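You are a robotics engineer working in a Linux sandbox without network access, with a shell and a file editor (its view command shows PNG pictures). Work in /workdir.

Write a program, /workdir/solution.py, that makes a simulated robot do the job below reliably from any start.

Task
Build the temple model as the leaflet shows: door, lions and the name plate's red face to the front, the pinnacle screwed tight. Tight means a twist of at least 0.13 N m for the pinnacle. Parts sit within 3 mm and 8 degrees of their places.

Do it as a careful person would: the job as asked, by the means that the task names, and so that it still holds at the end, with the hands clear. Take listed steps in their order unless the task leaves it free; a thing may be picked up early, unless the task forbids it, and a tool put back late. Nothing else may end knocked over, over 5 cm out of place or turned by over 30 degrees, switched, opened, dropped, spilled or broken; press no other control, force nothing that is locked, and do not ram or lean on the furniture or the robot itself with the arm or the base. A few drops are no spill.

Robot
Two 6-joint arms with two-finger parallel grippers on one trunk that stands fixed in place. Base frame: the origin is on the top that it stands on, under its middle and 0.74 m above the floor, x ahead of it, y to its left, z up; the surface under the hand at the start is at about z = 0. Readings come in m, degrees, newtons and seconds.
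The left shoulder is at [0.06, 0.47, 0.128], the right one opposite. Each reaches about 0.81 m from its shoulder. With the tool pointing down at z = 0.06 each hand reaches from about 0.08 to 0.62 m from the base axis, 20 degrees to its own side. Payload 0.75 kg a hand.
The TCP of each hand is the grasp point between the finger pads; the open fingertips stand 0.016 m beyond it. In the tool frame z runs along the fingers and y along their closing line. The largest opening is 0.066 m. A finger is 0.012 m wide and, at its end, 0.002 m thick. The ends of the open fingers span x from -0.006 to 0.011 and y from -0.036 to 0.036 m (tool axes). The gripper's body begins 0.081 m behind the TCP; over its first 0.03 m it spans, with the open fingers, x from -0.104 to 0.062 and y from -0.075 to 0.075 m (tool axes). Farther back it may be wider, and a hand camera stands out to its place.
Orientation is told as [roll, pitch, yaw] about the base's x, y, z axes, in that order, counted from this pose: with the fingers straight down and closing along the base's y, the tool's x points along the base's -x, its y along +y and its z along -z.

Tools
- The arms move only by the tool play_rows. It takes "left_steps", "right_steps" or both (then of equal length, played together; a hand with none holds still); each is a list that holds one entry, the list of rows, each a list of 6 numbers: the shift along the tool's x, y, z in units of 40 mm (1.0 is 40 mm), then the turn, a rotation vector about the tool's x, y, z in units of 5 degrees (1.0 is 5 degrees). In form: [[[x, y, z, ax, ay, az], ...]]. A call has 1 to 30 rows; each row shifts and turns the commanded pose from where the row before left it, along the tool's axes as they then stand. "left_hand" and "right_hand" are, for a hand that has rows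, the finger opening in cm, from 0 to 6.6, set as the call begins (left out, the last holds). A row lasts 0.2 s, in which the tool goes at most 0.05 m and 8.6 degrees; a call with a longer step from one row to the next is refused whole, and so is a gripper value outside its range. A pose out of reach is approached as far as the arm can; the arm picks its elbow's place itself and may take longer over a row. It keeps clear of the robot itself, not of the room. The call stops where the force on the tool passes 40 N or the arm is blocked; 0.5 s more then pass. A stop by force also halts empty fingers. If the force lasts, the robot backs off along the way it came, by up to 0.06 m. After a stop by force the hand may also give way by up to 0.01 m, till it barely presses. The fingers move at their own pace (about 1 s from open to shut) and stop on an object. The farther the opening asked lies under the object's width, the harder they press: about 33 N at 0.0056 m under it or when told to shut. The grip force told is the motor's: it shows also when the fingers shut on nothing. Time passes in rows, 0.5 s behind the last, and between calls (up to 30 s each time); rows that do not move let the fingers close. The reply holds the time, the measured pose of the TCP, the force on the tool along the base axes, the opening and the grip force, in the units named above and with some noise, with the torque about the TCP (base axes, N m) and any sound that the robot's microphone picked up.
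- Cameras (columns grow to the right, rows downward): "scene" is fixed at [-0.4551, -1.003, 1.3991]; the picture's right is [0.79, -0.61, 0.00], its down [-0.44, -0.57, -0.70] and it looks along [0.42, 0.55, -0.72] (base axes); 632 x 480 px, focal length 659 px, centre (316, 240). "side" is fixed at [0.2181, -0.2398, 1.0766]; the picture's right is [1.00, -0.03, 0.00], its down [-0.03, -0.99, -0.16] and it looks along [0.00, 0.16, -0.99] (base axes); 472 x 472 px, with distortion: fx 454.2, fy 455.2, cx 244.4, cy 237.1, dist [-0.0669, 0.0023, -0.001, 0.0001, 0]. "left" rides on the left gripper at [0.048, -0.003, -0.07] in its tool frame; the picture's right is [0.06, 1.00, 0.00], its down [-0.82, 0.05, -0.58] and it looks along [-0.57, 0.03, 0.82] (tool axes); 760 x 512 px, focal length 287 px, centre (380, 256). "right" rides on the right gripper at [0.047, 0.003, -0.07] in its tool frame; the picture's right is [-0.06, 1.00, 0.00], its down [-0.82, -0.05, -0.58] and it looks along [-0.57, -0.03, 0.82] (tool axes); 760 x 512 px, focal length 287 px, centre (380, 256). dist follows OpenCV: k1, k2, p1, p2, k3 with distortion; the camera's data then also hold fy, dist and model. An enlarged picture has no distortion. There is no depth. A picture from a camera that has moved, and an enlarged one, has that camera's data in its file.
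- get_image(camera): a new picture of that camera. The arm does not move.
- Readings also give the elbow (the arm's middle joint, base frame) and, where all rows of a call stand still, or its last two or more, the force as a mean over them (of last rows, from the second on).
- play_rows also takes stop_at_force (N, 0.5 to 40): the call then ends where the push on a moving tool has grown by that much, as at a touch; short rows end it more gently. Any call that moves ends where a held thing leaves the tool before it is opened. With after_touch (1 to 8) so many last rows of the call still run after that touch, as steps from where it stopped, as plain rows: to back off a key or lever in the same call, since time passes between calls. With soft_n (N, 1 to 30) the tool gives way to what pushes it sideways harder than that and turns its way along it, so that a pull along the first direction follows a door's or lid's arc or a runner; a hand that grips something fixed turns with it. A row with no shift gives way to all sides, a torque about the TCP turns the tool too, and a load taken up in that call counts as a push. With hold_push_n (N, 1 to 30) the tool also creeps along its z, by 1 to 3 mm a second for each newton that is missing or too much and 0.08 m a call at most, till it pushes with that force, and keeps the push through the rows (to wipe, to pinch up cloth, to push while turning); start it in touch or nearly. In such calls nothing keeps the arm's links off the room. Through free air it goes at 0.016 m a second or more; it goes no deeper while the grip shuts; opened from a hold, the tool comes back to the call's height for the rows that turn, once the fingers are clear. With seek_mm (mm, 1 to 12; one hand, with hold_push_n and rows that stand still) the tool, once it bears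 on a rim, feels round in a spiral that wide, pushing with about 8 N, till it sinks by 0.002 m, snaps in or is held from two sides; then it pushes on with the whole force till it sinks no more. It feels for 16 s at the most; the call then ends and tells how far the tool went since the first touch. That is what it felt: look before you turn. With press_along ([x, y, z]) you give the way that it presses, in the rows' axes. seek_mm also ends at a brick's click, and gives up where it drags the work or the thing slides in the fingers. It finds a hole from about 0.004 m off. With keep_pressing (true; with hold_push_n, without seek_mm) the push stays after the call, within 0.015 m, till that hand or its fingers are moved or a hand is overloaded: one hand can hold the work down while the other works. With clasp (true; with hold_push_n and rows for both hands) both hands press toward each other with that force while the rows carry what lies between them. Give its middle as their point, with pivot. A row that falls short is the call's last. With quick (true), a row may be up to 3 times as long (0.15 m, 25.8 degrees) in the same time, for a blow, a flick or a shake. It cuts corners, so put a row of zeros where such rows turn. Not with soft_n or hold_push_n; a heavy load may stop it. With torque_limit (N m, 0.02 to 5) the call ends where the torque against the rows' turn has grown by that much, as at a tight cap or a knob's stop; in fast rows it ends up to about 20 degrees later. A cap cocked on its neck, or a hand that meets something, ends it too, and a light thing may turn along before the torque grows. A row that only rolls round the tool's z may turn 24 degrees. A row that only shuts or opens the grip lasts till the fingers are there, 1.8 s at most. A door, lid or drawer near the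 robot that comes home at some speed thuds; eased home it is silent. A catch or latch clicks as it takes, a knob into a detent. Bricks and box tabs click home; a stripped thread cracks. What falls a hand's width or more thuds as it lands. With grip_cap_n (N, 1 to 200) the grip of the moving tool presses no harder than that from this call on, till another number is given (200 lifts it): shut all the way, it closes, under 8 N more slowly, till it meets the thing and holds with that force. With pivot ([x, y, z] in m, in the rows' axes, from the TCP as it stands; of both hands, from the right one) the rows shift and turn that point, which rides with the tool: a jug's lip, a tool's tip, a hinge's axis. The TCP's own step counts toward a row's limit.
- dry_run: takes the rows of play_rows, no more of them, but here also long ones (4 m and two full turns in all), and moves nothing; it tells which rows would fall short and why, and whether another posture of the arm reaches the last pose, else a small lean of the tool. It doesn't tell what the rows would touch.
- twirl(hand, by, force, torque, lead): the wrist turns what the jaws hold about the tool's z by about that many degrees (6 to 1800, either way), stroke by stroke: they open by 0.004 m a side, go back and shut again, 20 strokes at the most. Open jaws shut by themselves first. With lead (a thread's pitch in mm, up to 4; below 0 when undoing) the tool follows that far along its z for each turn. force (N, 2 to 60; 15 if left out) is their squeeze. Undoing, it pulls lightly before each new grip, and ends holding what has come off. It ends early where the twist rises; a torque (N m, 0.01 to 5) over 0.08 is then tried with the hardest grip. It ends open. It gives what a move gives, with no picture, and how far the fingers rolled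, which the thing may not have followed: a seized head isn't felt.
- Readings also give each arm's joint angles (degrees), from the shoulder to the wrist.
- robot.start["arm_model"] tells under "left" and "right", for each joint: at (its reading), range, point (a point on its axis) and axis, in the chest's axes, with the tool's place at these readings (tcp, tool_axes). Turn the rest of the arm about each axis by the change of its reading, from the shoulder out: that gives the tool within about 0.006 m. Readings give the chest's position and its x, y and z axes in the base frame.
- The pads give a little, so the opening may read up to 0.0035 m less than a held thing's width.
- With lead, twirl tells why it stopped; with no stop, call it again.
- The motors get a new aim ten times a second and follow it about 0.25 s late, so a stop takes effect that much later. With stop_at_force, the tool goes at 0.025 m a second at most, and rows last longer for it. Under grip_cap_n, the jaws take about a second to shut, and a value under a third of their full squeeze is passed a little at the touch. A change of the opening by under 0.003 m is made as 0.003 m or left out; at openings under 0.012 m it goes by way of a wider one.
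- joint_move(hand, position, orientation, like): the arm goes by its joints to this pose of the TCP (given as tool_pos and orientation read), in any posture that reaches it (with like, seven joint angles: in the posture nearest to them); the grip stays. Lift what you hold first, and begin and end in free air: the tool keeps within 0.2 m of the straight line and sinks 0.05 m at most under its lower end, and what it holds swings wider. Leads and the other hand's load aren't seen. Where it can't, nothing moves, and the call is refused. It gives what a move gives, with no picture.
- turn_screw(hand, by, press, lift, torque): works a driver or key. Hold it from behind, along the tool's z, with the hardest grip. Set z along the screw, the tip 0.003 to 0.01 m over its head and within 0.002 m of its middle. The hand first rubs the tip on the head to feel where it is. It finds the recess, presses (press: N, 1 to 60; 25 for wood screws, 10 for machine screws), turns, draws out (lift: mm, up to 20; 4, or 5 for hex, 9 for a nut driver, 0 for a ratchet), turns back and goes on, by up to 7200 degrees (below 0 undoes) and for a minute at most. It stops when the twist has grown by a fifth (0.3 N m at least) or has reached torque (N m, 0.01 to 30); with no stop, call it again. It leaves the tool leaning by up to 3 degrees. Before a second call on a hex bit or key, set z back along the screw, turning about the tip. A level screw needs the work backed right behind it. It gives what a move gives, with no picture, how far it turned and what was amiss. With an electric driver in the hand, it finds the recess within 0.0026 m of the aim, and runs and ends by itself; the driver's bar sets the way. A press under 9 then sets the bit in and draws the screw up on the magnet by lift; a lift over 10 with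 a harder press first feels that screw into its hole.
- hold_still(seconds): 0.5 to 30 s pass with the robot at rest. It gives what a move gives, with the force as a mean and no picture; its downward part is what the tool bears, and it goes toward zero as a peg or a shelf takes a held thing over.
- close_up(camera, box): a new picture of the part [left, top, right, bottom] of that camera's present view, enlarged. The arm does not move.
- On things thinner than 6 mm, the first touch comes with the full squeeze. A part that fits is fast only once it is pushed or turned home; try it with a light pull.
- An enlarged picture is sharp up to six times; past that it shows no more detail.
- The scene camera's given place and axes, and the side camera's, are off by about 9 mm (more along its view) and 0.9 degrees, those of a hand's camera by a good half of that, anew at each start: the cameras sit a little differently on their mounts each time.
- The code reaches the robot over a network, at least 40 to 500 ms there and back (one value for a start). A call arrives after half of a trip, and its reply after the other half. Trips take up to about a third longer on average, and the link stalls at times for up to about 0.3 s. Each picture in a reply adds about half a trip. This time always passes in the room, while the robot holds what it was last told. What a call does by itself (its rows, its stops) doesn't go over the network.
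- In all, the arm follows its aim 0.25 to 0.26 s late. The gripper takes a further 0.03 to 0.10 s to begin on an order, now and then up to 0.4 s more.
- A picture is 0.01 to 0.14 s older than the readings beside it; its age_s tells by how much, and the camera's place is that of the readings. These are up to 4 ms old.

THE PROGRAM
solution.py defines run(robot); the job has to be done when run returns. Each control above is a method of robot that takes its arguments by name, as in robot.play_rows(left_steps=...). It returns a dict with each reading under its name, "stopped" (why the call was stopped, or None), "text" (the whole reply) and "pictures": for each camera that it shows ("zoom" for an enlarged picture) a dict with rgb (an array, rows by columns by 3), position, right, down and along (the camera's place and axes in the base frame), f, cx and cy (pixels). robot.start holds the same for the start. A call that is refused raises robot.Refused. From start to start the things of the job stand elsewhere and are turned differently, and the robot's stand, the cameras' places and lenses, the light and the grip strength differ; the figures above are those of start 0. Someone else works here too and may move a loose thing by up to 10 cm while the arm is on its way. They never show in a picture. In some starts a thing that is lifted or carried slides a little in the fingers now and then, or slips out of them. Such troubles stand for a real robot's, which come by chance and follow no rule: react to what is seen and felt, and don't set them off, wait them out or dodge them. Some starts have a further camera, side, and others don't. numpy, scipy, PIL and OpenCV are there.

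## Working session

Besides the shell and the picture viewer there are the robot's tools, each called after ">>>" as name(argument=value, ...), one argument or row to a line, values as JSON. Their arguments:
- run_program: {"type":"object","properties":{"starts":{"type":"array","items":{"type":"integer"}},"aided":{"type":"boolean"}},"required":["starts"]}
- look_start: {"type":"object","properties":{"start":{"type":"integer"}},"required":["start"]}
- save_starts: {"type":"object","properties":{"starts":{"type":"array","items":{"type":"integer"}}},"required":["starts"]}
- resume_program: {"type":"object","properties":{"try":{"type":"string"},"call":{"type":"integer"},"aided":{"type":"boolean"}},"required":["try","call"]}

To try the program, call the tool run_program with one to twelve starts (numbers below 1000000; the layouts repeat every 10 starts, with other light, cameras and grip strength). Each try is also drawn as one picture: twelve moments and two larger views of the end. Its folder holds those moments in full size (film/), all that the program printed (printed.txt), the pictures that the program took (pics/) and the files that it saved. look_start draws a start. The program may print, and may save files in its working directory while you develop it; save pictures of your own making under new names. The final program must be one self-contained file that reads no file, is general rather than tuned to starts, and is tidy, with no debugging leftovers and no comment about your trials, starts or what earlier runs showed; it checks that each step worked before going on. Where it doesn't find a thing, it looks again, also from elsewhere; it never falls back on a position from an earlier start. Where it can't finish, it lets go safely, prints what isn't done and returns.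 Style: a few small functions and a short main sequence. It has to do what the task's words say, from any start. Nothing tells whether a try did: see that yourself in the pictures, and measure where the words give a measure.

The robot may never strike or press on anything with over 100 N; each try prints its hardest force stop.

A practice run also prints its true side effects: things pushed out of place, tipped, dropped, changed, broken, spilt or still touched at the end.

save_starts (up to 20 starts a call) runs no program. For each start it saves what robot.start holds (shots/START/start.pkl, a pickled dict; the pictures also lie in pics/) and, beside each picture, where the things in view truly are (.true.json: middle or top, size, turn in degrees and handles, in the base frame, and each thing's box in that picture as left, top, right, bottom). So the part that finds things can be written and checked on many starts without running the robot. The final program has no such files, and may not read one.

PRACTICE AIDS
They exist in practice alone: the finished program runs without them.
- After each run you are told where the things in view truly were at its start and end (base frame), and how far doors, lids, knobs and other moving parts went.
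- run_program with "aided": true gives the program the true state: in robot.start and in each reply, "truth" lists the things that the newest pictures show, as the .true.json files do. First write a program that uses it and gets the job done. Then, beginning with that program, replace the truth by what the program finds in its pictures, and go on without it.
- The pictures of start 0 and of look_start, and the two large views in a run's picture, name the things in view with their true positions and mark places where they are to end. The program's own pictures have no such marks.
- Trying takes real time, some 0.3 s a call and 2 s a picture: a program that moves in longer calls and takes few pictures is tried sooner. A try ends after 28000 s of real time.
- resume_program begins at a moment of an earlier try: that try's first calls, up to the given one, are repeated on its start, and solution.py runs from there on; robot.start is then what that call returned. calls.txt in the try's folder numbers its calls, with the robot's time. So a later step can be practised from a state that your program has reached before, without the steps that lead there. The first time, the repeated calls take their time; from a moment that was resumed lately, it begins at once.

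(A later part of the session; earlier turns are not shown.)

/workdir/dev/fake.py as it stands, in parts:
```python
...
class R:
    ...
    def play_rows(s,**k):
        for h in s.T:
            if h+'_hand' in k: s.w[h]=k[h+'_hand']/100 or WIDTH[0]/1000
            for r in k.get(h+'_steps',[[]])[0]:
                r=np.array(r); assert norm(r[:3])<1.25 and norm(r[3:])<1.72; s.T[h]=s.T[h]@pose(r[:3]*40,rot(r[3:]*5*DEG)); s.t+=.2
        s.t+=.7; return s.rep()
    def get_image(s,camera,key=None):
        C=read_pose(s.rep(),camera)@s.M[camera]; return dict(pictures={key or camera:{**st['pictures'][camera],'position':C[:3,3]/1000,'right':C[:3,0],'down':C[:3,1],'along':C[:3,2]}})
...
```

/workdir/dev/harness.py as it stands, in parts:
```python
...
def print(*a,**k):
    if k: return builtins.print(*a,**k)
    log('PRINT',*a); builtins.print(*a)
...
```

```bash
cd /workdir/dev; cp -r src old/src_031; cp ../solution.py old/solution_031.py
```

```text
(no output)
```

>>> run_program(
  starts=[100,101,102,103,104,105,106,107,108,109,112,117],
)

```text
start 100: the program ran to its end; ended at 1153 s after 615 calls; force stops 0; side effects: none; picture: runs/031_start100/film.png
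truly, at the start (base frame, m): stair middle [0.176, 0.106, 0.025], turned -74.0 degrees; guardian lion middle [0.292, 0.137, 0.025], turned -24.0 degrees; guardian lion middle [0.174, 0.184, 0.025], turned -53.0 degrees; little stupa middle [0.524, 0.204, 0.025], turned -70.0 degrees; little stupa middle [0.075, 0.014, 0.025], turned 23.0 degrees; name plate middle [0.468, 0.092, 0.02], turned -97.0 degrees; ground storey middle [0.381, 0.11, 0.041], turned -17.0 degrees; large roof middle [0.182, -0.268, 0.015], turned -105.0 degrees; middle storey middle [0.304, 0.198, 0.03], turned -52.0 degrees; middle roof middle [0.403, -0.248, 0.013], turned -85.0 degrees; top storey middle [0.109, -0.064, 0.032], turned 96.0 degrees; small roof middle [0.365, -0.427, 0.013], turned 147.0 degrees; lotus ring middle [0.442, -0.16, 0.004], turned 136.0 degrees; pinnacle middle [0.264, -0.385, 0.02], turned -120.0 degrees; slotted block middle [0.468, 0.092, 0.007], turned -97.0 degrees; temple base middle [0.278, -0.05, 0.033], turned -90.0 degrees
truly, at the end (base frame, m): stair middle [0.249, -0.052, 0.037], turned -90.0 degrees; guardian lion middle [0.214, -0.013, 0.037], turned -90.0 degrees; guardian lion middle [0.214, -0.091, 0.037], turned -90.0 degrees; little stupa middle [0.215, -0.135, 0.037], turned -180.0 degrees; little stupa middle [0.214, 0.031, 0.037], turned 90.0 degrees; name plate middle [0.178, -0.052, 0.024], turned -90.0 degrees; ground storey middle [0.315, -0.052, 0.095], turned -92.0 degrees; large roof middle [0.316, -0.051, 0.111], turned 177.0 degrees; middle storey middle [0.316, -0.052, 0.155], turned 90.0 degrees; middle roof middle [0.315, -0.052, 0.16], turned 178.0 degrees; top storey middle [0.315, -0.052, 0.205], turned 0.0 degrees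; small roof middle [0.315, -0.052, 0.207], turned 178.0 degrees; lotus ring middle [0.314, -0.053, 0.224], turned 63.0 degrees; pinnacle middle [0.315, -0.052, 0.248], turned -142.0 degrees; hand bell middle [0.61, -0.62, 0.068], turned -125.0 degrees; timber offcut middle [0.61, 0.53, 0.018], turned -55.0 degrees
The temple is built.

start 101: the program ran to its end; ended at 1311 s after 678 calls; force stops 0; side effects: none; picture: runs/031_start101/film.png
truly, at the start (base frame, m): stair middle [0.326, 0.087, 0.025], turned -86.0 degrees; guardian lion middle [0.151, 0.063, 0.025], turned -149.0 degrees; guardian lion middle [0.256, 0.079, 0.025], turned -114.0 degrees; little stupa middle [0.491, 0.004, 0.025], turned -11.0 degrees; name plate middle [0.396, 0.136, 0.02], turned -107.0 degrees; ground storey middle [0.144, -0.125, 0.041], turned -5.0 degrees; large roof middle [0.254, -0.353, 0.015], turned 176.0 degrees; middle storey middle [0.403, 0.26, 0.03], turned 112.0 degrees; middle roof middle [0.391, -0.355, 0.013], turned -88.0 degrees; top storey middle [0.413, 0.048, 0.032], turned -62.0 degrees; small roof middle [0.553, -0.526, 0.013], turned 123.0 degrees; lotus ring middle [0.354, -0.47, 0.004], turned 103.0 degrees; pinnacle middle [0.303, -0.506, 0.009], turned 116.0 degrees; slotted block middle [0.396, 0.136, 0.007], turned -107.0 degrees; temple base middle [0.328, -0.15, 0.033], turned -90.0 degrees; leaflet middle [0.619, -0.23, 0.133], turned -90.0 degrees
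truly, at the end (base frame, m): stair middle [0.299, -0.15, 0.037], turned -90.0 degrees; guardian lion middle [0.264, -0.188, 0.037], turned -90.0 degrees; guardian lion middle [0.264, -0.11, 0.037], turned -90.0 degrees; little stupa middle [0.264, -0.232, 0.037], turned 0.0 degrees; little stupa middle [0.264, -0.067, 0.037], turned -90.0 degrees; name plate middle [0.228, -0.15, 0.024], turned -90.0 degrees; ground storey middle [0.365, -0.15, 0.095], turned -93.0 degrees; large roof middle [0.366, -0.15, 0.111], turned 87.0 degrees; middle storey middle [0.366, -0.149, 0.155], turned 88.0 degrees; middle roof middle [0.366, -0.149, 0.16], turned -94.0 degrees; top storey middle [0.366, -0.149, 0.205], turned -1.0 degrees; small roof middle [0.366, -0.149, 0.207], turned 90.0 degrees; lotus ring middle [0.366, -0.149, 0.224], turned 107.0 degrees; pinnacle middle [0.366, -0.149, 0.248], turned 174.0 degrees; timber offcut middle [0.66, 0.43, 0.018], turned -55.0 degrees
The temple is built.

start 102: the program ran to its end; ended at 1192 s after 720 calls; force stops 0; side effects: none; picture: runs/031_start102/film.png
truly, at the start (base frame, m): stair middle [0.368, 0.041, 0.025], turned -83.0 degrees; guardian lion middle [0.171, 0.042, 0.025], turned -90.0 degrees; guardian lion middle [0.256, 0.142, 0.025], turned -122.0 degrees; little stupa middle [0.453, 0.117, 0.025], turned 179.0 degrees; little stupa middle [0.614, 0.089, 0.025], turned 4.0 degrees; name plate middle [0.519, 0.08, 0.02], turned -66.0 degrees; ground storey middle [0.061, -0.1, 0.041], turned -81.0 degrees; large roof middle [0.272, -0.354, 0.015], turned -88.0 degrees; middle storey middle [0.343, 0.196, 0.03], turned -107.0 degrees; middle roof middle [0.442, -0.325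, 0.013], turned -91.0 degrees; top storey middle [0.061, 0.097, 0.032], turned -26.0 degrees; small roof middle [0.441, -0.46, 0.013], turned -45.0 degrees; lotus ring middle [0.088, -0.212, 0.004], turned 40.0 degrees; pinnacle middle [0.332, -0.512, 0.008], turned 55.0 degrees; temple base middle [0.328, -0.15, 0.033], turned -90.0 degrees; slotted block middle [0.519, 0.08, 0.007], turned -66.0 degrees
truly, at the end (base frame, m): stair middle [0.299, -0.149, 0.037], turned -90.0 degrees; guardian lion middle [0.265, -0.11, 0.037], turned -90.0 degrees; guardian lion middle [0.265, -0.188, 0.037], turned -90.0 degrees; little stupa middle [0.264, -0.066, 0.037], turned -90.0 degrees; little stupa middle [0.265, -0.233, 0.037], turned 0.0 degrees; name plate middle [0.228, -0.149, 0.024], turned -90.0 degrees; ground storey middle [0.365, -0.15, 0.095], turned -93.0 degrees; large roof middle [0.365, -0.15, 0.111], turned -93.0 degrees; middle storey middle [0.366, -0.15, 0.155], turned 175.0 degrees; middle roof middle [0.366, -0.15, 0.16], turned -97.0 degrees; top storey middle [0.366, -0.142, 0.208], turned -96.0 degrees; small roof middle [0.366, -0.141, 0.21], turned -96.0 degrees; lotus ring middle [0.367, -0.137, 0.226], turned 23.0 degrees; pinnacle middle [0.367, -0.13, 0.249], turned -86.0 degrees; timber offcut middle [0.66, 0.43, 0.018], turned -55.0 degrees
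the turning was stopped
the pinnacle is not where it was put
the pinnacle is not where it was put
the pinnacle is not where it was put
the pinnacle is not where it was put
the pinnacle is not where it was put
Stopped: the pinnacle is not tight. Not done: screwing the pinnacle tight.

start 103: the program ran to its end; ended at 1758 s after 905 calls; force stops 0; side effects: none; picture: runs/031_start103/film.png
truly, at the start (base frame, m): stair middle [0.126, -0.061, 0.025], turned -69.0 degrees; guardian lion middle [0.142, 0.003, 0.025], turned 26.0 degrees; guardian lion middle [0.221, 0.185, 0.025], turned 166.0 degrees; little stupa middle [0.534, 0.113, 0.025], turned -129.0 degrees; little stupa middle [0.504, 0.243, 0.025], turned -139.0 degrees; name plate middle [0.596, -0.007, 0.02], turned -77.0 degrees; ground storey middle [0.337, 0.035, 0.041], turned -95.0 degrees; large roof middle [0.28, -0.368, 0.015], turned -88.0 degrees; middle storey middle [0.237, 0.099, 0.03], turned -99.0 degrees; middle roof middle [0.442, -0.349, 0.013], turned -150.0 degrees; top storey middle [0.404, 0.085, 0.032], turned 112.0 degrees; small roof middle [0.462, -0.542, 0.013], turned -161.0 degrees; lotus ring middle [0.198, -0.461, 0.004], turned 92.0 degrees; pinnacle middle [0.126, -0.342, 0.02], turned -92.0 degrees; temple base middle [0.328, -0.15, 0.033], turned -90.0 degrees; slotted block middle [0.596, -0.007, 0.007], turned -77.0 degrees
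truly, at the end (base frame, m): stair middle [0.299, -0.149, 0.037], turned -90.0 degrees; guardian lion middle [0.265, -0.11, 0.037], turned -90.0 degrees; guardian lion middle [0.264, -0.188, 0.037], turned -90.0 degrees; little stupa middle [0.265, -0.068, 0.037], turned 180.0 degrees; little stupa middle [0.264, -0.233, 0.037], turned -90.0 degrees; name plate middle [0.228, -0.149, 0.024], turned -90.0 degrees; ground storey middle [0.365, -0.15, 0.095], turned -93.0 degrees; large roof middle [0.366, -0.15, 0.111], turned -93.0 degrees; middle storey middle [0.366, -0.15, 0.155], turned -3.0 degrees; middle roof middle [0.366, -0.15, 0.16], turned 176.0 degrees; top storey middle [0.366, -0.15, 0.205], turned 91.0 degrees; small roof middle [0.365, -0.15, 0.207], turned -180.0 degrees; lotus ring middle [0.365, -0.15, 0.224], turned -117.0 degrees; pinnacle middle [0.366, -0.15, 0.248], turned 31.0 degrees; timber offcut middle [0.66, 0.43, 0.018], turned -55.0 degrees
the lion slipped out of the fingers
the middle storey has slid in the fingers
the pinnacle slipped out of the fingers
the pinnacle slipped out of the fingers
the pinnacle slipped out of the fingers
The temple is built.

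start 104: the program ran to its end; ended at 1401 s after 764 calls; force stops 0; side effects: none; picture: runs/031_start104/film.png
truly, at the start (base frame, m): stair middle [0.148, -0.046, 0.025], turned -118.0 degrees; guardian lion middle [0.353, 0.061, 0.025], turned -36.0 degrees; guardian lion middle [0.28, 0.138, 0.025], turned -110.0 degrees; little stupa middle [0.138, -0.169, 0.025], turned -134.0 degrees; little stupa middle [0.328, 0.177, 0.025], turned -75.0 degrees; name plate middle [0.524, 0.032, 0.02], turned -119.0 degrees; ground storey middle [0.407, 0.217, 0.041], turned -39.0 degrees; large roof middle [0.234, -0.364, 0.015], turned -96.0 degrees; middle storey middle [0.519, 0.141, 0.03], turned 123.0 degrees; middle roof middle [0.351, -0.599, 0.013], turned -96.0 degrees; top storey middle [0.232, 0.076, 0.032], turned -94.0 degrees; small roof middle [0.389, -0.358, 0.013], turned -15.0 degrees; lotus ring middle [0.465, -0.509, 0.004], turned -70.0 degrees; pinnacle middle [0.188, -0.509, 0.02], turned -123.0 degrees; temple base middle [0.328, -0.15, 0.033], turned -90.0 degrees; slotted block middle [0.524, 0.032, 0.007], turned -119.0 degrees
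truly, at the end (base frame, m): stair middle [0.298, -0.148, 0.037], turned -91.0 degrees; guardian lion middle [0.263, -0.109, 0.037], turned -90.0 degrees; guardian lion middle [0.263, -0.186, 0.037], turned -90.0 degrees; little stupa middle [0.264, -0.064, 0.037], turned -90.0 degrees; little stupa middle [0.263, -0.231, 0.037], turned -1.0 degrees; name plate middle [0.228, -0.148, 0.024], turned -91.0 degrees; ground storey middle [0.364, -0.149, 0.095], turned -93.0 degrees; large roof middle [0.364, -0.149, 0.111], turned 176.0 degrees; middle storey middle [0.365, -0.148, 0.155], turned 87.0 degrees; middle roof middle [0.364, -0.148, 0.16], turned 176.0 degrees; top storey middle [0.364, -0.149, 0.205], turned -93.0 degrees; small roof middle [0.364, -0.149, 0.207], turned -90.0 degrees; lotus ring middle [0.365, -0.149, 0.224], turned -76.0 degrees; pinnacle middle [0.364, -0.149, 0.248], turned 172.0 degrees; timber offcut middle [0.66, 0.43, 0.018], turned -55.0 degrees
The temple is built.

start 105: the program ran to its end; ended at 1221 s after 668 calls; force stops 0; side effects: none; picture: runs/031_start105/film.png
truly, at the start (base frame, m): stair middle [0.139, -0.007, 0.025], turned -93.0 degrees; guardian lion middle [0.138, 0.105, 0.025], turned -85.0 degrees; guardian lion middle [0.331, 0.23, 0.025], turned 57.0 degrees; little stupa middle [0.153, -0.093, 0.025], turned 138.0 degrees; little stupa middle [0.253, 0.152, 0.025], turned 111.0 degrees; name plate middle [0.483, 0.122, 0.02], turned -73.0 degrees; ground storey middle [0.472, 0.238, 0.041], turned 139.0 degrees; large roof middle [0.28, -0.251, 0.015], turned -92.0 degrees; middle storey middle [0.408, 0.141, 0.03], turned 29.0 degrees; middle roof middle [0.425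, -0.26, 0.013], turned -75.0 degrees; top storey middle [0.255, 0.247, 0.032], turned -140.0 degrees; small roof middle [0.143, -0.242, 0.013], turned -80.0 degrees; lotus ring middle [0.446, -0.441, 0.004], turned 106.0 degrees; pinnacle middle [0.146, -0.372, 0.02], turned -93.0 degrees; temple base middle [0.328, -0.05, 0.033], turned -90.0 degrees; slotted block middle [0.483, 0.122, 0.007], turned -73.0 degrees
truly, at the end (base frame, m): stair middle [0.299, -0.05, 0.037], turned -90.0 degrees; guardian lion middle [0.264, -0.012, 0.037], turned -90.0 degrees; guardian lion middle [0.264, -0.09, 0.037], turned -90.0 degrees; little stupa middle [0.264, -0.133, 0.037], turned 180.0 degrees; little stupa middle [0.264, 0.033, 0.037], turned -180.0 degrees; name plate middle [0.228, -0.051, 0.024], turned -90.0 degrees; ground storey middle [0.365, -0.05, 0.095], turned -90.0 degrees; large roof middle [0.366, -0.051, 0.111], turned 179.0 degrees; middle storey middle [0.365, -0.05, 0.155], turned 93.0 degrees; middle roof middle [0.365, -0.05, 0.16], turned -178.0 degrees; top storey middle [0.365, -0.05, 0.205], turned 95.0 degrees; small roof middle [0.365, -0.05, 0.207], turned 89.0 degrees; lotus ring middle [0.365, -0.049, 0.224], turned -80.0 degrees; pinnacle middle [0.365, -0.05, 0.248], turned 27.0 degrees; timber offcut middle [0.66, 0.53, 0.018], turned -55.0 degrees; hand bell middle [0.66, -0.62, 0.068], turned -125.0 degrees
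the ground storey has slid in the fingers
The temple is built.

start 106: the program ran to its end; ended at 1354 s after 761 calls; force stops 0; side effects: none; picture: runs/031_start106/film.png
truly, at the start (base frame, m): stair middle [0.244, 0.015, 0.025], turned -89.0 degrees; guardian lion middle [0.361, 0.044, 0.025], turned -78.0 degrees; guardian lion middle [0.133, 0.073, 0.025], turned -130.0 degrees; little stupa middle [0.525, 0.209, 0.025], turned 100.0 degrees; little stupa middle [0.484, -0.052, 0.025], turned -101.0 degrees; name plate middle [0.526, 0.046, 0.02], turned -88.0 degrees; ground storey middle [0.497, 0.14, 0.041], turned -26.0 degrees; large roof middle [0.247, -0.372, 0.015], turned 92.0 degrees; middle storey middle [0.309, 0.207, 0.03], turned 164.0 degrees; middle roof middle [0.407, -0.398, 0.013], turned -153.0 degrees; top storey middle [0.162, -0.099, 0.032], turned -120.0 degrees; small roof middle [0.294, -0.572, 0.013], turned -6.0 degrees; lotus ring middle [0.45, -0.514, 0.004], turned 35.0 degrees; pinnacle middle [0.204, -0.485, 0.02], turned -124.0 degrees; temple base middle [0.328, -0.15, 0.033], turned -90.0 degrees; leaflet middle [0.645, -0.228, 0.133], turned -91.0 degrees
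truly, at the end (base frame, m): stair middle [0.299, -0.149, 0.037], turned -90.0 degrees; guardian lion middle [0.264, -0.11, 0.037], turned -90.0 degrees; guardian lion middle [0.264, -0.187, 0.037], turned -90.0 degrees; little stupa middle [0.263, -0.231, 0.037], turned 180.0 degrees; little stupa middle [0.264, -0.066, 0.037], turned 90.0 degrees; name plate middle [0.227, -0.148, 0.024], turned -90.0 degrees; ground storey middle [0.365, -0.149, 0.095], turned -93.0 degrees; large roof middle [0.365, -0.15, 0.111], turned 86.0 degrees; middle storey middle [0.365, -0.15, 0.155], turned 90.0 degrees; middle roof middle [0.364, -0.149, 0.16], turned 178.0 degrees; top storey middle [0.364, -0.15, 0.205], turned -178.0 degrees; small roof middle [0.364, -0.15, 0.207], turned -90.0 degrees; lotus ring middle [0.365, -0.15, 0.224], turned 34.0 degrees; pinnacle middle [0.364, -0.15, 0.248], turned 9.0 degrees
the ground storey slipped out of the fingers
The temple is built.

start 107: the program ran to its end; ended at 1629 s after 794 calls; force stops 0; side effects: none; picture: runs/031_start107/film.png
truly, at the start (base frame, m): stair middle [0.257, 0.095, 0.025], turned -92.0 degrees; guardian lion middle [0.135, 0.075, 0.025], turned -103.0 degrees; guardian lion middle [0.347, 0.123, 0.025], turned -27.0 degrees; little stupa middle [0.416, 0.134, 0.025], turned 113.0 degrees; little stupa middle [0.298, 0.165, 0.025], turned 174.0 degrees; name plate middle [0.524, 0.177, 0.02], turned -94.0 degrees; ground storey middle [0.65, 0.172, 0.041], turned -15.0 degrees; large roof middle [0.05, -0.191, 0.015], turned 20.0 degrees; middle storey middle [0.06, 0.143, 0.03], turned -18.0 degrees; middle roof middle [0.271, -0.263, 0.013], turned 54.0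 degrees; top storey middle [0.424, 0.257, 0.032], turned -108.0 degrees; small roof middle [0.404, -0.433, 0.013], turned 29.0 degrees; lotus ring middle [0.221, -0.431, 0.004], turned 125.0 degrees; pinnacle middle [0.274, -0.417, 0.02], turned -102.0 degrees; temple base middle [0.328, -0.05, 0.033], turned -90.0 degrees; slotted block middle [0.524, 0.177, 0.007], turned -94.0 degrees
truly, at the end (base frame, m): stair middle [0.299, -0.051, 0.037], turned -90.0 degrees; guardian lion middle [0.264, -0.011, 0.037], turned -90.0 degrees; guardian lion middle [0.264, -0.09, 0.037], turned -90.0 degrees; little stupa middle [0.264, -0.134, 0.037], turned 0.0 degrees; little stupa middle [0.264, 0.032, 0.037], turned 180.0 degrees; name plate middle [0.228, -0.051, 0.024], turned -90.0 degrees; ground storey middle [0.365, -0.051, 0.095], turned -92.0 degrees; large roof middle [0.365, -0.051, 0.111], turned -92.0 degrees; middle storey middle [0.365, -0.051, 0.155], turned -91.0 degrees; middle roof middle [0.364, -0.051, 0.16], turned 178.0 degrees; top storey middle [0.365, -0.051, 0.205], turned 92.0 degrees; small roof middle [0.364, -0.051, 0.207], turned 90.0 degrees; lotus ring middle [0.364, -0.051, 0.224], turned 33.0 degrees; pinnacle middle [0.365, -0.051, 0.248], turned 131.0 degrees; hand bell middle [0.66, -0.62, 0.068], turned -125.0 degrees; timber offcut middle [0.66, 0.53, 0.018], turned -55.0 degrees
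the middle storey is not where it was
the turning was stopped
the turning was stopped
the turning was stopped
the turning was stopped
The temple is built.

start 108: the program ran to its end; ended at 1263 s after 682 calls; force stops 0; side effects: none; picture: runs/031_start108/film.png
truly, at the start (base frame, m): stair middle [0.108, -0.09, 0.025], turned -71.0 degrees; guardian lion middle [0.186, 0.072, 0.025], turned -32.0 degrees; guardian lion middle [0.221, 0.186, 0.025], turned -140.0 degrees; little stupa middle [0.487, -0.101, 0.025], turned 125.0 degrees; little stupa middle [0.44, 0.13, 0.025], turned 36.0 degrees; name plate middle [0.405, 0.022, 0.02], turned -94.0 degrees; ground storey middle [0.325, 0.065, 0.041], turned -73.0 degrees; large roof middle [0.248, -0.341, 0.015], turned -87.0 degrees; middle storey middle [0.377, 0.163, 0.03], turned -128.0 degrees; middle roof middle [0.45, -0.34, 0.013], turned -95.0 degrees; top storey middle [0.142, -0.008, 0.032], turned -54.0 degrees; small roof middle [0.428, -0.5, 0.013], turned 22.0 degrees; lotus ring middle [0.2, -0.472, 0.004], turned -95.0 degrees; pinnacle middle [0.338, -0.487, 0.02], turned -67.0 degrees; timber offcut middle [0.66, 0.43, 0.018], turned -55.0 degrees; temple base middle [0.329, -0.15, 0.033], turned -90.0 degrees
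truly, at the end (base frame, m): stair middle [0.298, -0.151, 0.037], turned -89.0 degrees; guardian lion middle [0.263, -0.112, 0.037], turned -90.0 degrees; guardian lion middle [0.264, -0.19, 0.037], turned -90.0 degrees; little stupa middle [0.263, -0.068, 0.037], turned 1.0 degrees; little stupa middle [0.264, -0.234, 0.037], turned 90.0 degrees; name plate middle [0.227, -0.151, 0.024], turned -90.0 degrees; ground storey middle [0.364, -0.151, 0.095], turned -92.0 degrees; large roof middle [0.365, -0.151, 0.111], turned -92.0 degrees; middle storey middle [0.365, -0.151, 0.155], turned 180.0 degrees; middle roof middle [0.365, -0.151, 0.16], turned 179.0 degrees; top storey middle [0.365, -0.151, 0.205], turned -87.0 degrees; small roof middle [0.365, -0.151, 0.207], turned 1.0 degrees; lotus ring middle [0.364, -0.152, 0.224], turned 83.0 degrees; pinnacle middle [0.365, -0.151, 0.248], turned 173.0 degrees
the name plate slipped out of the fingers
the small roof slipped out of the fingers
The temple is built.

start 109: the program ran to its end; ended at 1635 s after 903 calls; force stops 0; side effects: none; picture: runs/031_start109/film.png
truly, at the start (base frame, m): stair middle [0.279, 0.114, 0.025], turned -77.0 degrees; guardian lion middle [0.278, 0.171, 0.025], turned -51.0 degrees; guardian lion middle [0.164, 0.234, 0.025], turned -110.0 degrees; little stupa middle [0.396, 0.166, 0.025], turned -45.0 degrees; little stupa middle [0.49, 0.079, 0.025], turned -26.0 degrees; name plate middle [0.505, 0.168, 0.02], turned -100.0 degrees; ground storey middle [0.404, 0.236, 0.041], turned 159.0 degrees; large roof middle [0.272, -0.257, 0.015], turned -96.0 degrees; middle storey middle [0.126, 0.039, 0.03], turned 100.0 degrees; middle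 roof middle [0.432, -0.282, 0.013], turned -126.0 degrees; top storey middle [0.144, 0.157, 0.032], turned -144.0 degrees; small roof middle [0.342, -0.422, 0.013], turned -31.0 degrees; lotus ring middle [0.125, -0.336, 0.004], turned -61.0 degrees; pinnacle middle [0.232, -0.382, 0.008], turned -152.0 degrees; temple base middle [0.328, -0.05, 0.033], turned -90.0 degrees; slotted block middle [0.505, 0.168, 0.007], turned -100.0 degrees
truly, at the end (base frame, m): stair middle [0.299, -0.05, 0.037], turned -90.0 degrees; guardian lion middle [0.264, -0.011, 0.037], turned -90.0 degrees; guardian lion middle [0.264, -0.089, 0.037], turned -90.0 degrees; little stupa middle [0.264, 0.033, 0.037], turned -180.0 degrees; little stupa middle [0.264, -0.133, 0.037], turned 0.0 degrees; name plate middle [0.228, -0.051, 0.024], turned -90.0 degrees; ground storey middle [0.365, -0.05, 0.095], turned -93.0 degrees; large roof middle [0.365, -0.05, 0.111], turned 87.0 degrees; middle storey middle [0.365, -0.05, 0.155], turned -93.0 degrees; middle roof middle [0.365, -0.051, 0.16], turned 178.0 degrees; top storey middle [0.359, 0.127, 0.03], turned -43.0 degrees; small roof middle [0.358, 0.125, 0.029], turned -41.0 degrees; lotus ring middle [0.348, 0.114, 0.022], turned -25.0 degrees; pinnacle middle [0.334, 0.098, 0.01], turned -158.0 degrees; timber offcut middle [0.66, 0.53, 0.018], turned -55.0 degrees; hand bell middle [0.66, -0.62, 0.068], turned -125.0 degrees
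the name plate slipped out of the fingers
the top storey has slid in the fingers
the fingers don't hold the pinnacle
the turning was stopped
the turning was stopped
the pinnacle is not where it was put
the pinnacle is not where it was put
the pinnacle is not where it was put
Stopped: the pinnacle is not tight. Not done: screwing the pinnacle tight.

start 112: the program ran to its end; ended at 1073 s after 619 calls; force stops 0; side effects: none; picture: runs/031_start112/film.png
truly, at the start (base frame, m): stair middle [0.368, 0.041, 0.025], turned -83.0 degrees; guardian lion middle [0.171, 0.042, 0.025], turned -90.0 degrees; guardian lion middle [0.256, 0.142, 0.025], turned -122.0 degrees; little stupa middle [0.453, 0.117, 0.025], turned 179.0 degrees; little stupa middle [0.614, 0.089, 0.025], turned 4.0 degrees; name plate middle [0.519, 0.081, 0.02], turned -66.0 degrees; ground storey middle [0.061, -0.1, 0.041], turned -81.0 degrees; large roof middle [0.272, -0.354, 0.015], turned -88.0 degrees; middle storey middle [0.343, 0.196, 0.03], turned -107.0 degrees; middle roof middle [0.442, -0.325, 0.013], turned -91.0 degrees; top storey middle [0.061, 0.097, 0.032], turned -26.0 degrees; small roof middle [0.441, -0.46, 0.013], turned -45.0 degrees; lotus ring middle [0.088, -0.212, 0.004], turned 40.0 degrees; pinnacle middle [0.333, -0.512, 0.008], turned 55.0 degrees; slotted block middle [0.519, 0.081, 0.007], turned -66.0 degrees; temple base middle [0.329, -0.15, 0.033], turned -90.0 degrees
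truly, at the end (base frame, m): stair middle [0.299, -0.15, 0.037], turned -90.0 degrees; guardian lion middle [0.264, -0.111, 0.037], turned -90.0 degrees; guardian lion middle [0.264, -0.188, 0.037], turned -90.0 degrees; little stupa middle [0.264, -0.067, 0.037], turned -90.0 degrees; little stupa middle [0.264, -0.233, 0.037], turned 90.0 degrees; name plate middle [0.228, -0.149, 0.024], turned -90.0 degrees; ground storey middle [0.365, -0.15, 0.095], turned -93.0 degrees; large roof middle [0.365, -0.15, 0.111], turned -93.0 degrees; middle storey middle [0.365, -0.15, 0.155], turned 179.0 degrees; middle roof middle [0.365, -0.15, 0.16], turned -92.0 degrees; top storey middle [0.366, -0.15, 0.205], turned -91.0 degrees; small roof middle [0.366, -0.15, 0.207], turned -92.0 degrees; lotus ring middle [0.365, -0.15, 0.224], turned 33.0 degrees; pinnacle middle [0.366, -0.15, 0.248], turned -87.0 degrees; timber offcut middle [0.66, 0.43, 0.018], turned -55.0 degrees
The temple is built.

start 117: the program ran to its end; ended at 1290 s after 623 calls; force stops 0; side effects: none; picture: runs/031_start117/film.png
truly, at the start (base frame, m): stair middle [0.257, 0.095, 0.025], turned -92.0 degrees; guardian lion middle [0.135, 0.075, 0.025], turned -103.0 degrees; guardian lion middle [0.347, 0.123, 0.025], turned -27.0 degrees; little stupa middle [0.416, 0.134, 0.025], turned 113.0 degrees; little stupa middle [0.298, 0.165, 0.025], turned 174.0 degrees; name plate middle [0.524, 0.177, 0.02], turned -94.0 degrees; ground storey middle [0.65, 0.172, 0.041], turned -15.0 degrees; large roof middle [0.05, -0.191, 0.015], turned 20.0 degrees; middle storey middle [0.06, 0.143, 0.03], turned -18.0 degrees; middle roof middle [0.271, -0.263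, 0.013], turned 54.0 degrees; top storey middle [0.424, 0.257, 0.032], turned -108.0 degrees; small roof middle [0.404, -0.433, 0.013], turned 29.0 degrees; lotus ring middle [0.221, -0.431, 0.004], turned 125.0 degrees; pinnacle middle [0.274, -0.417, 0.02], turned -102.0 degrees; temple base middle [0.328, -0.05, 0.033], turned -90.0 degrees; leaflet middle [0.61, -0.132, 0.133], turned -88.0 degrees
truly, at the end (base frame, m): stair middle [0.299, -0.051, 0.037], turned -90.0 degrees; guardian lion middle [0.264, -0.011, 0.037], turned -90.0 degrees; guardian lion middle [0.265, -0.09, 0.037], turned -90.0 degrees; little stupa middle [0.265, -0.134, 0.037], turned 0.0 degrees; little stupa middle [0.264, 0.032, 0.037], turned 180.0 degrees; name plate middle [0.228, -0.051, 0.024], turned -90.0 degrees; ground storey middle [0.366, -0.051, 0.095], turned -91.0 degrees; large roof middle [0.366, -0.05, 0.111], turned -92.0 degrees; middle storey middle [0.366, -0.051, 0.155], turned 2.0 degrees; middle roof middle [0.366, -0.051, 0.16], turned 180.0 degrees; top storey middle [0.366, -0.051, 0.205], turned -85.0 degrees; small roof middle [0.365, -0.051, 0.207], turned 90.0 degrees; lotus ring middle [0.366, -0.05, 0.224], turned 15.0 degrees; pinnacle middle [0.366, -0.051, 0.248], turned -125.0 degrees; hand bell middle [0.66, -0.62, 0.068], turned -125.0 degrees; timber offcut middle [0.66, 0.53, 0.018], turned -55.0 degrees
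The temple is built.
```

```bash
cd /workdir/runs; ls 031_start102 031_start102/pics | head -30; tail -62 031_start102/calls.txt | cut -c1-260
```

```text
031_start102:
calls.txt
film
film.png
pics
printed.txt
solution.py

031_start102/pics:
000_left.json
000_left.png
000_right.json
000_right.png
000_scene.json
000_scene.png
000_side.json
000_side.png
006_zoom.json
006_zoom.png
007_zoom.json
007_zoom.png
010_zoom.json
010_zoom.png
011_zoom.json
011_zoom.png
013_zoom.json
013_zoom.png
014_zoom.json
014_zoom.png
017_zoom.json
659 1092.2 s play_rows
660 1093.3 s play_rows
661 1094.9 s play_rows
662 1096.7 s play_rows
663 1098.5 s play_rows
664 1100.3 s play_rows
665 1102.0 s play_rows
666 1103.8 s play_rows
667 1105.6 s play_rows
668 1106.6 s play_rows
669 1112.2 s play_rows
670 1113.3 s play_rows
671 1115.1 s play_rows
672 1116.9 s play_rows
673 1118.7 s play_rows
674 1120.4 s play_rows
675 1122.2 s play_rows
676 1124.0 s play_rows
677 1125.8 s play_rows
678 1126.7 s play_rows
679 1132.5 s play_rows
680 1133.7 s play_rows
681 1134.9 s play_rows
682 1135.8 s play_rows
683 1137.6 s play_rows
684 1139.4 s play_rows
685 1141.2 s play_rows
686 1143.0 s play_rows
687 1144.7 s play_rows
688 1146.3 s play_rows
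689 1148.0 s play_rows
690 1149.6 s play_rows
691 1151.0 s play_rows
692 1156.6 s play_rows
693 1157.8 s play_rows
694 1158.9 s play_rows
695 1160.3 s play_rows
696 1162.5 s play_rows
697 1164.3 s play_rows
698 1165.9 s hold_still
699 1167.2 s play_rows
700 1169.8 s play_rows
701 1171.6 s play_rows
702 1172.4 s play_rows
703 1174.7 s play_rows
704 1175.5 s play_rows
705 1176.3 s joint_move
706 1177.7 s play_rows
707 1177.8 s close_up
708 1178.9 s play_rows
709 1180.1 s play_rows
710 1180.2 s close_up
711 1181.4 s play_rows
712 1182.6 s play_rows
713 1182.7 s close_up
714 1183.8 s play_rows
715 1185.0 s play_rows
716 1185.1 s close_up
717 1186.3 s play_rows
718 1187.5 s play_rows
719 1187.5 s close_up
720 1192.0 s play_rows
```

View /workdir/runs/031_start102/film.png

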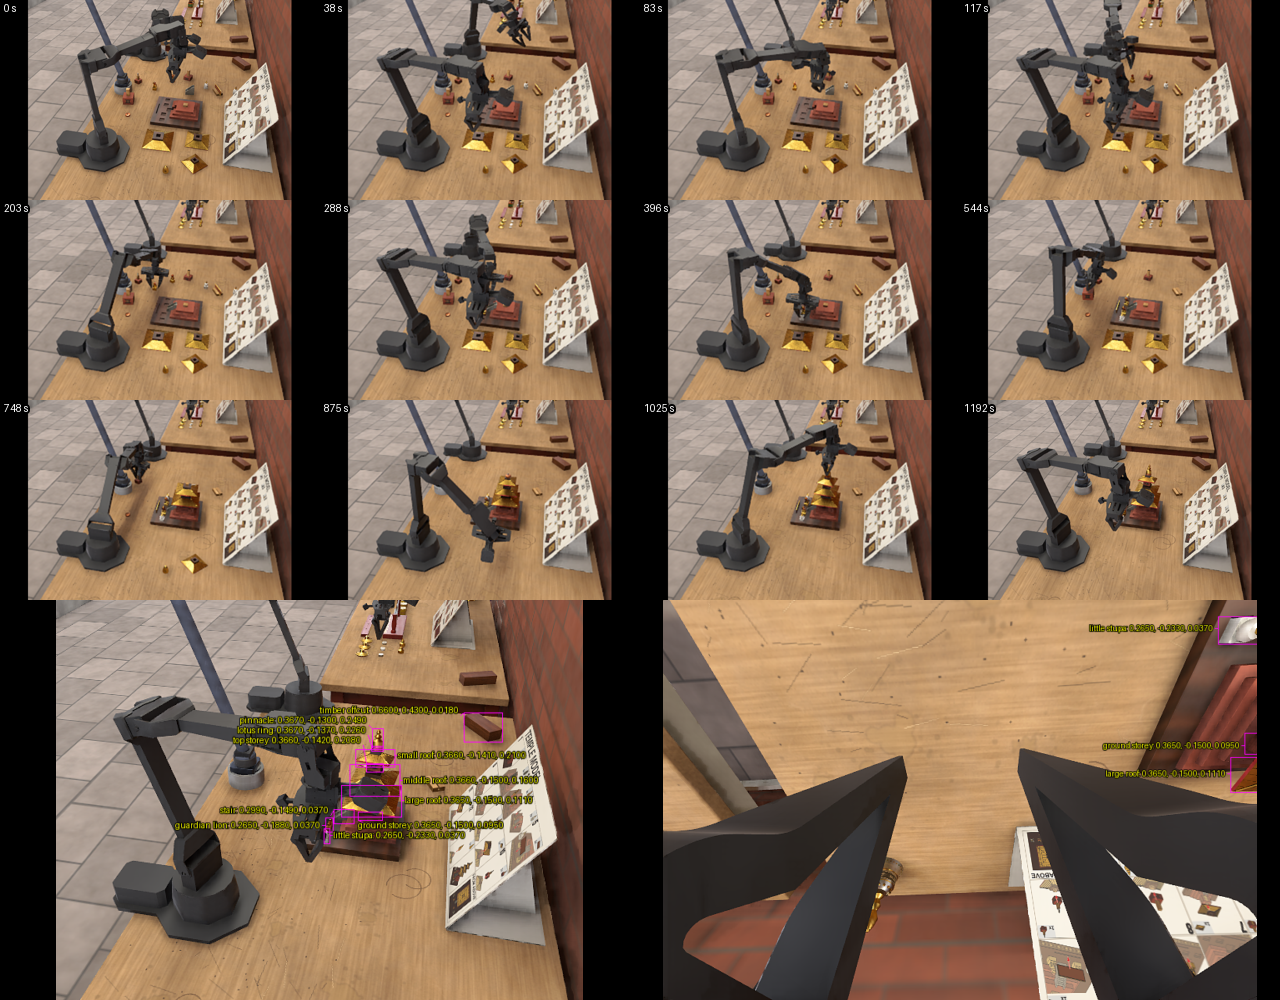

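```bash
cd /workdir; cat > solution.py <<'E'
def show(r,tag):
    print('==',tag,r['t'],r['stopped'])
    print('\n'.join(l for l in r['text'].split('\n') if not l.startswith(('left_','chest','truth','right_elbow')))[:900])
    print([(t['name'][:6],t['centre'],t['yaw'],t['tilt']) for t in r.get('truth',[]) if t['name'] in('pinnacle','top storey','middle storey')])
def run(robot):
    show(robot.start,'start')
    show(robot.hold_still(seconds=1),'hold')
    show(robot.get_image(camera='scene'),'img')
    show(robot.play_rows(right_steps=[[[0]*6]],right_hand=4.6,grip_cap_n=200),'open')
    show(robot.get_image(camera='scene'),'img')
E
grep -n "hold_still" runs/031_start109/calls.txt runs/031_start107/calls.txt runs/031_start102/calls.txt; tail -75 runs/031_start109/calls.txt | tr '\n' ';'
```

```text
runs/031_start109/calls.txt:231:231 415.0 s hold_still
runs/031_start109/calls.txt:865:865 1574.2 s hold_still
runs/031_start109/calls.txt:887:887 1610.4 s hold_still
runs/031_start107/calls.txt:689:689 1438.6 s hold_still
runs/031_start107/calls.txt:713:713 1480.9 s hold_still
runs/031_start107/calls.txt:731:731 1512.8 s hold_still
runs/031_start107/calls.txt:751:751 1549.5 s hold_still
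runs/031_start102/calls.txt:698:698 1165.9 s hold_still
829 1515.4 s play_rows;830 1517.1 s play_rows;831 1518.6 s play_rows;832 1523.2 s play_rows;833 1524.5 s play_rows;834 1525.8 s play_rows;835 1527.3 s play_rows;836 1528.7 s play_rows;837 1530.0 s play_rows;838 1532.9 s play_rows;839 1534.4 s play_rows;840 1535.3 s play_rows;841 1537.8 s play_rows;842 1538.7 s play_rows;843 1540.0 s play_rows;844 1540.2 s close_up;845 1543.2 s play_rows;846 1544.7 s play_rows;847 1547.6 s play_rows;848 1549.0 s play_rows;849 1550.2 s play_rows;850 1551.5 s play_rows;851 1552.9 s play_rows;852 1554.2 s play_rows;853 1555.5 s play_rows;854 1556.8 s play_rows;855 1558.1 s play_rows;856 1559.4 s play_rows;857 1560.7 s play_rows;858 1562.0 s play_rows;859 1563.9 s play_rows;860 1565.4 s play_rows;861 1567.5 s play_rows;862 1569.0 s play_rows;863 1570.5 s play_rows;864 1572.5 s play_rows;865 1574.2 s hold_still;866 1576.1 s play_rows;867 1578.0 s play_rows;868 1580.0 s play_rows;869 1580.8 s play_rows;870 1583.4 s play_rows;871 1584.3 s play_rows;872 1585.2 s joint_move;873 1586.7 s play_rows;874 1586.9 s close_up;875 1589.8 s play_rows;876 1591.2 s play_rows;877 1594.2 s play_rows;878 1595.5 s play_rows;879 1597.0 s play_rows;880 1598.3 s play_rows;881 1599.6 s play_rows;882 1602.1 s play_rows;883 1604.0 s play_rows;884 1605.5 s play_rows;885 1607.0 s play_rows;886 1608.7 s play_rows;887 1610.4 s hold_still;888 1612.8 s play_rows;889 1614.7 s play_rows;890 1616.4 s play_rows;891 1617.3 s play_rows;892 1619.8 s play_rows;893 1620.7 s play_rows;894 1621.6 s joint_move;895 1623.2 s play_rows;896 1623.4 s close_up;897 1624.7 s play_rows;898 1626.1 s play_rows;899 1626.3 s close_up;900 1627.7 s play_rows;901 1629.0 s play_rows;902 1629.2 s close_up;903 1634.7 s play_rows;
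```

>>> resume_program(
  try="031_start102",
  call=697,
  aided=true,
)

```text
start 102: the program crashed; ended at 1166 s after 2 calls; force stops 0; side effects: none; picture: runs/032_start102/film.png
truly, at the start (base frame, m): stair middle [0.368, 0.041, 0.025], turned -83.0 degrees; guardian lion middle [0.171, 0.042, 0.025], turned -90.0 degrees; guardian lion middle [0.256, 0.142, 0.025], turned -122.0 degrees; little stupa middle [0.453, 0.117, 0.025], turned 179.0 degrees; little stupa middle [0.614, 0.089, 0.025], turned 4.0 degrees; name plate middle [0.519, 0.08, 0.02], turned -66.0 degrees; ground storey middle [0.061, -0.1, 0.041], turned -81.0 degrees; large roof middle [0.272, -0.354, 0.015], turned -88.0 degrees; middle storey middle [0.343, 0.196, 0.03], turned -107.0 degrees; middle roof middle [0.442, -0.325, 0.013], turned -91.0 degrees; top storey middle [0.061, 0.097, 0.032], turned -26.0 degrees; small roof middle [0.441, -0.46, 0.013], turned -45.0 degrees; lotus ring middle [0.088, -0.212, 0.004], turned 40.0 degrees; pinnacle middle [0.332, -0.512, 0.008], turned 55.0 degrees; temple base middle [0.328, -0.15, 0.033], turned -90.0 degrees; slotted block middle [0.519, 0.08, 0.007], turned -66.0 degrees
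truly, at the end (base frame, m): stair middle [0.299, -0.149, 0.037], turned -90.0 degrees; guardian lion middle [0.265, -0.11, 0.037], turned -90.0 degrees; guardian lion middle [0.265, -0.188, 0.037], turned -90.0 degrees; little stupa middle [0.264, -0.066, 0.037], turned -90.0 degrees; little stupa middle [0.265, -0.233, 0.037], turned 0.0 degrees; name plate middle [0.228, -0.149, 0.024], turned -90.0 degrees; ground storey middle [0.365, -0.15, 0.095], turned -93.0 degrees; large roof middle [0.365, -0.15, 0.111], turned -93.0 degrees; middle storey middle [0.366, -0.15, 0.155], turned 175.0 degrees; middle roof middle [0.366, -0.15, 0.16], turned -97.0 degrees; top storey middle [0.366, -0.142, 0.208], turned -96.0 degrees; small roof middle [0.366, -0.141, 0.21], turned -96.0 degrees; lotus ring middle [0.367, -0.137, 0.226], turned 23.0 degrees; pinnacle middle [0.367, -0.13, 0.249], turned -86.0 degrees; temple base middle [0.329, -0.15, 0.033], turned -90.0 degrees; leaflet middle [0.652, -0.235, 0.133], turned -91.0 degrees
== start 1164.3 stopped in row 4 (right hand): the held thing left the tool; the commanded pose is now the measured one
t: 1164.3
right_tool_pos: [0.3655, -0.1475, 0.2445]
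right_orientation: [-2.0, 0.7, 87.1]
right_wrist_force: [-5.5, -5.0, -4.6]
right_torque: [0.12, -0.24, -0.03]
right_width: 0.0
right_grasp_force: 17.1
right_joint angles: [47.5, 17.2, 0.0, 63.7, -2.1, 98.4, -40.0]
right joints allow a turn about the tool's z of: [210.0, -130.0]
stopped in row 4 (right hand): the held thing left the tool; the commanded pose is now the measured one
[('middle', [0.366, -0.15, 0.155], 175.0, 0), ('top st', [0.366, -0.142, 0.208], -96.0, 15), ('pinnac', [0.367, -0.13, 0.249], -86.0, 15)]
== hold 1165.8 None
t: 1165.8
right_tool_pos: [0.3655, -0.1475, 0.2446]
right_orientation: [-2.0, 0.7, 87.1]
right_wrist_force: [-4.8, -5.4, -5.5]
right_mean force: [-5.37, -5.54, -4.86]
right_torque: [0.1, -0.26, -0.02]
right_width: 0.0
right_grasp_force: 16.9
right_joint angles: [47.5, 17.2, 0.0, 63.7, -2.0, 98.4, -40.0]
[('middle', [0.366, -0.15, 0.155], 175.0, 0), ('top st', [0.366, -0.142, 0.208], -96.0, 15), ('pinnac', [0.367, -0.13, 0.249], -86.0, 15)]
Traceback (most recent call last):
  File "solution.py", line 8, in run
    show(robot.get_image(camera='scene'),'img')
    ~~~~^^^^^^^^^^^^^^^^^^^^^^^^^^^^^^^^^^^^^^^
  File "solution.py", line 2, in show
    print('==',tag,r['t'],r['stopped'])
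                   ~^^^^^
KeyError: 't'
```

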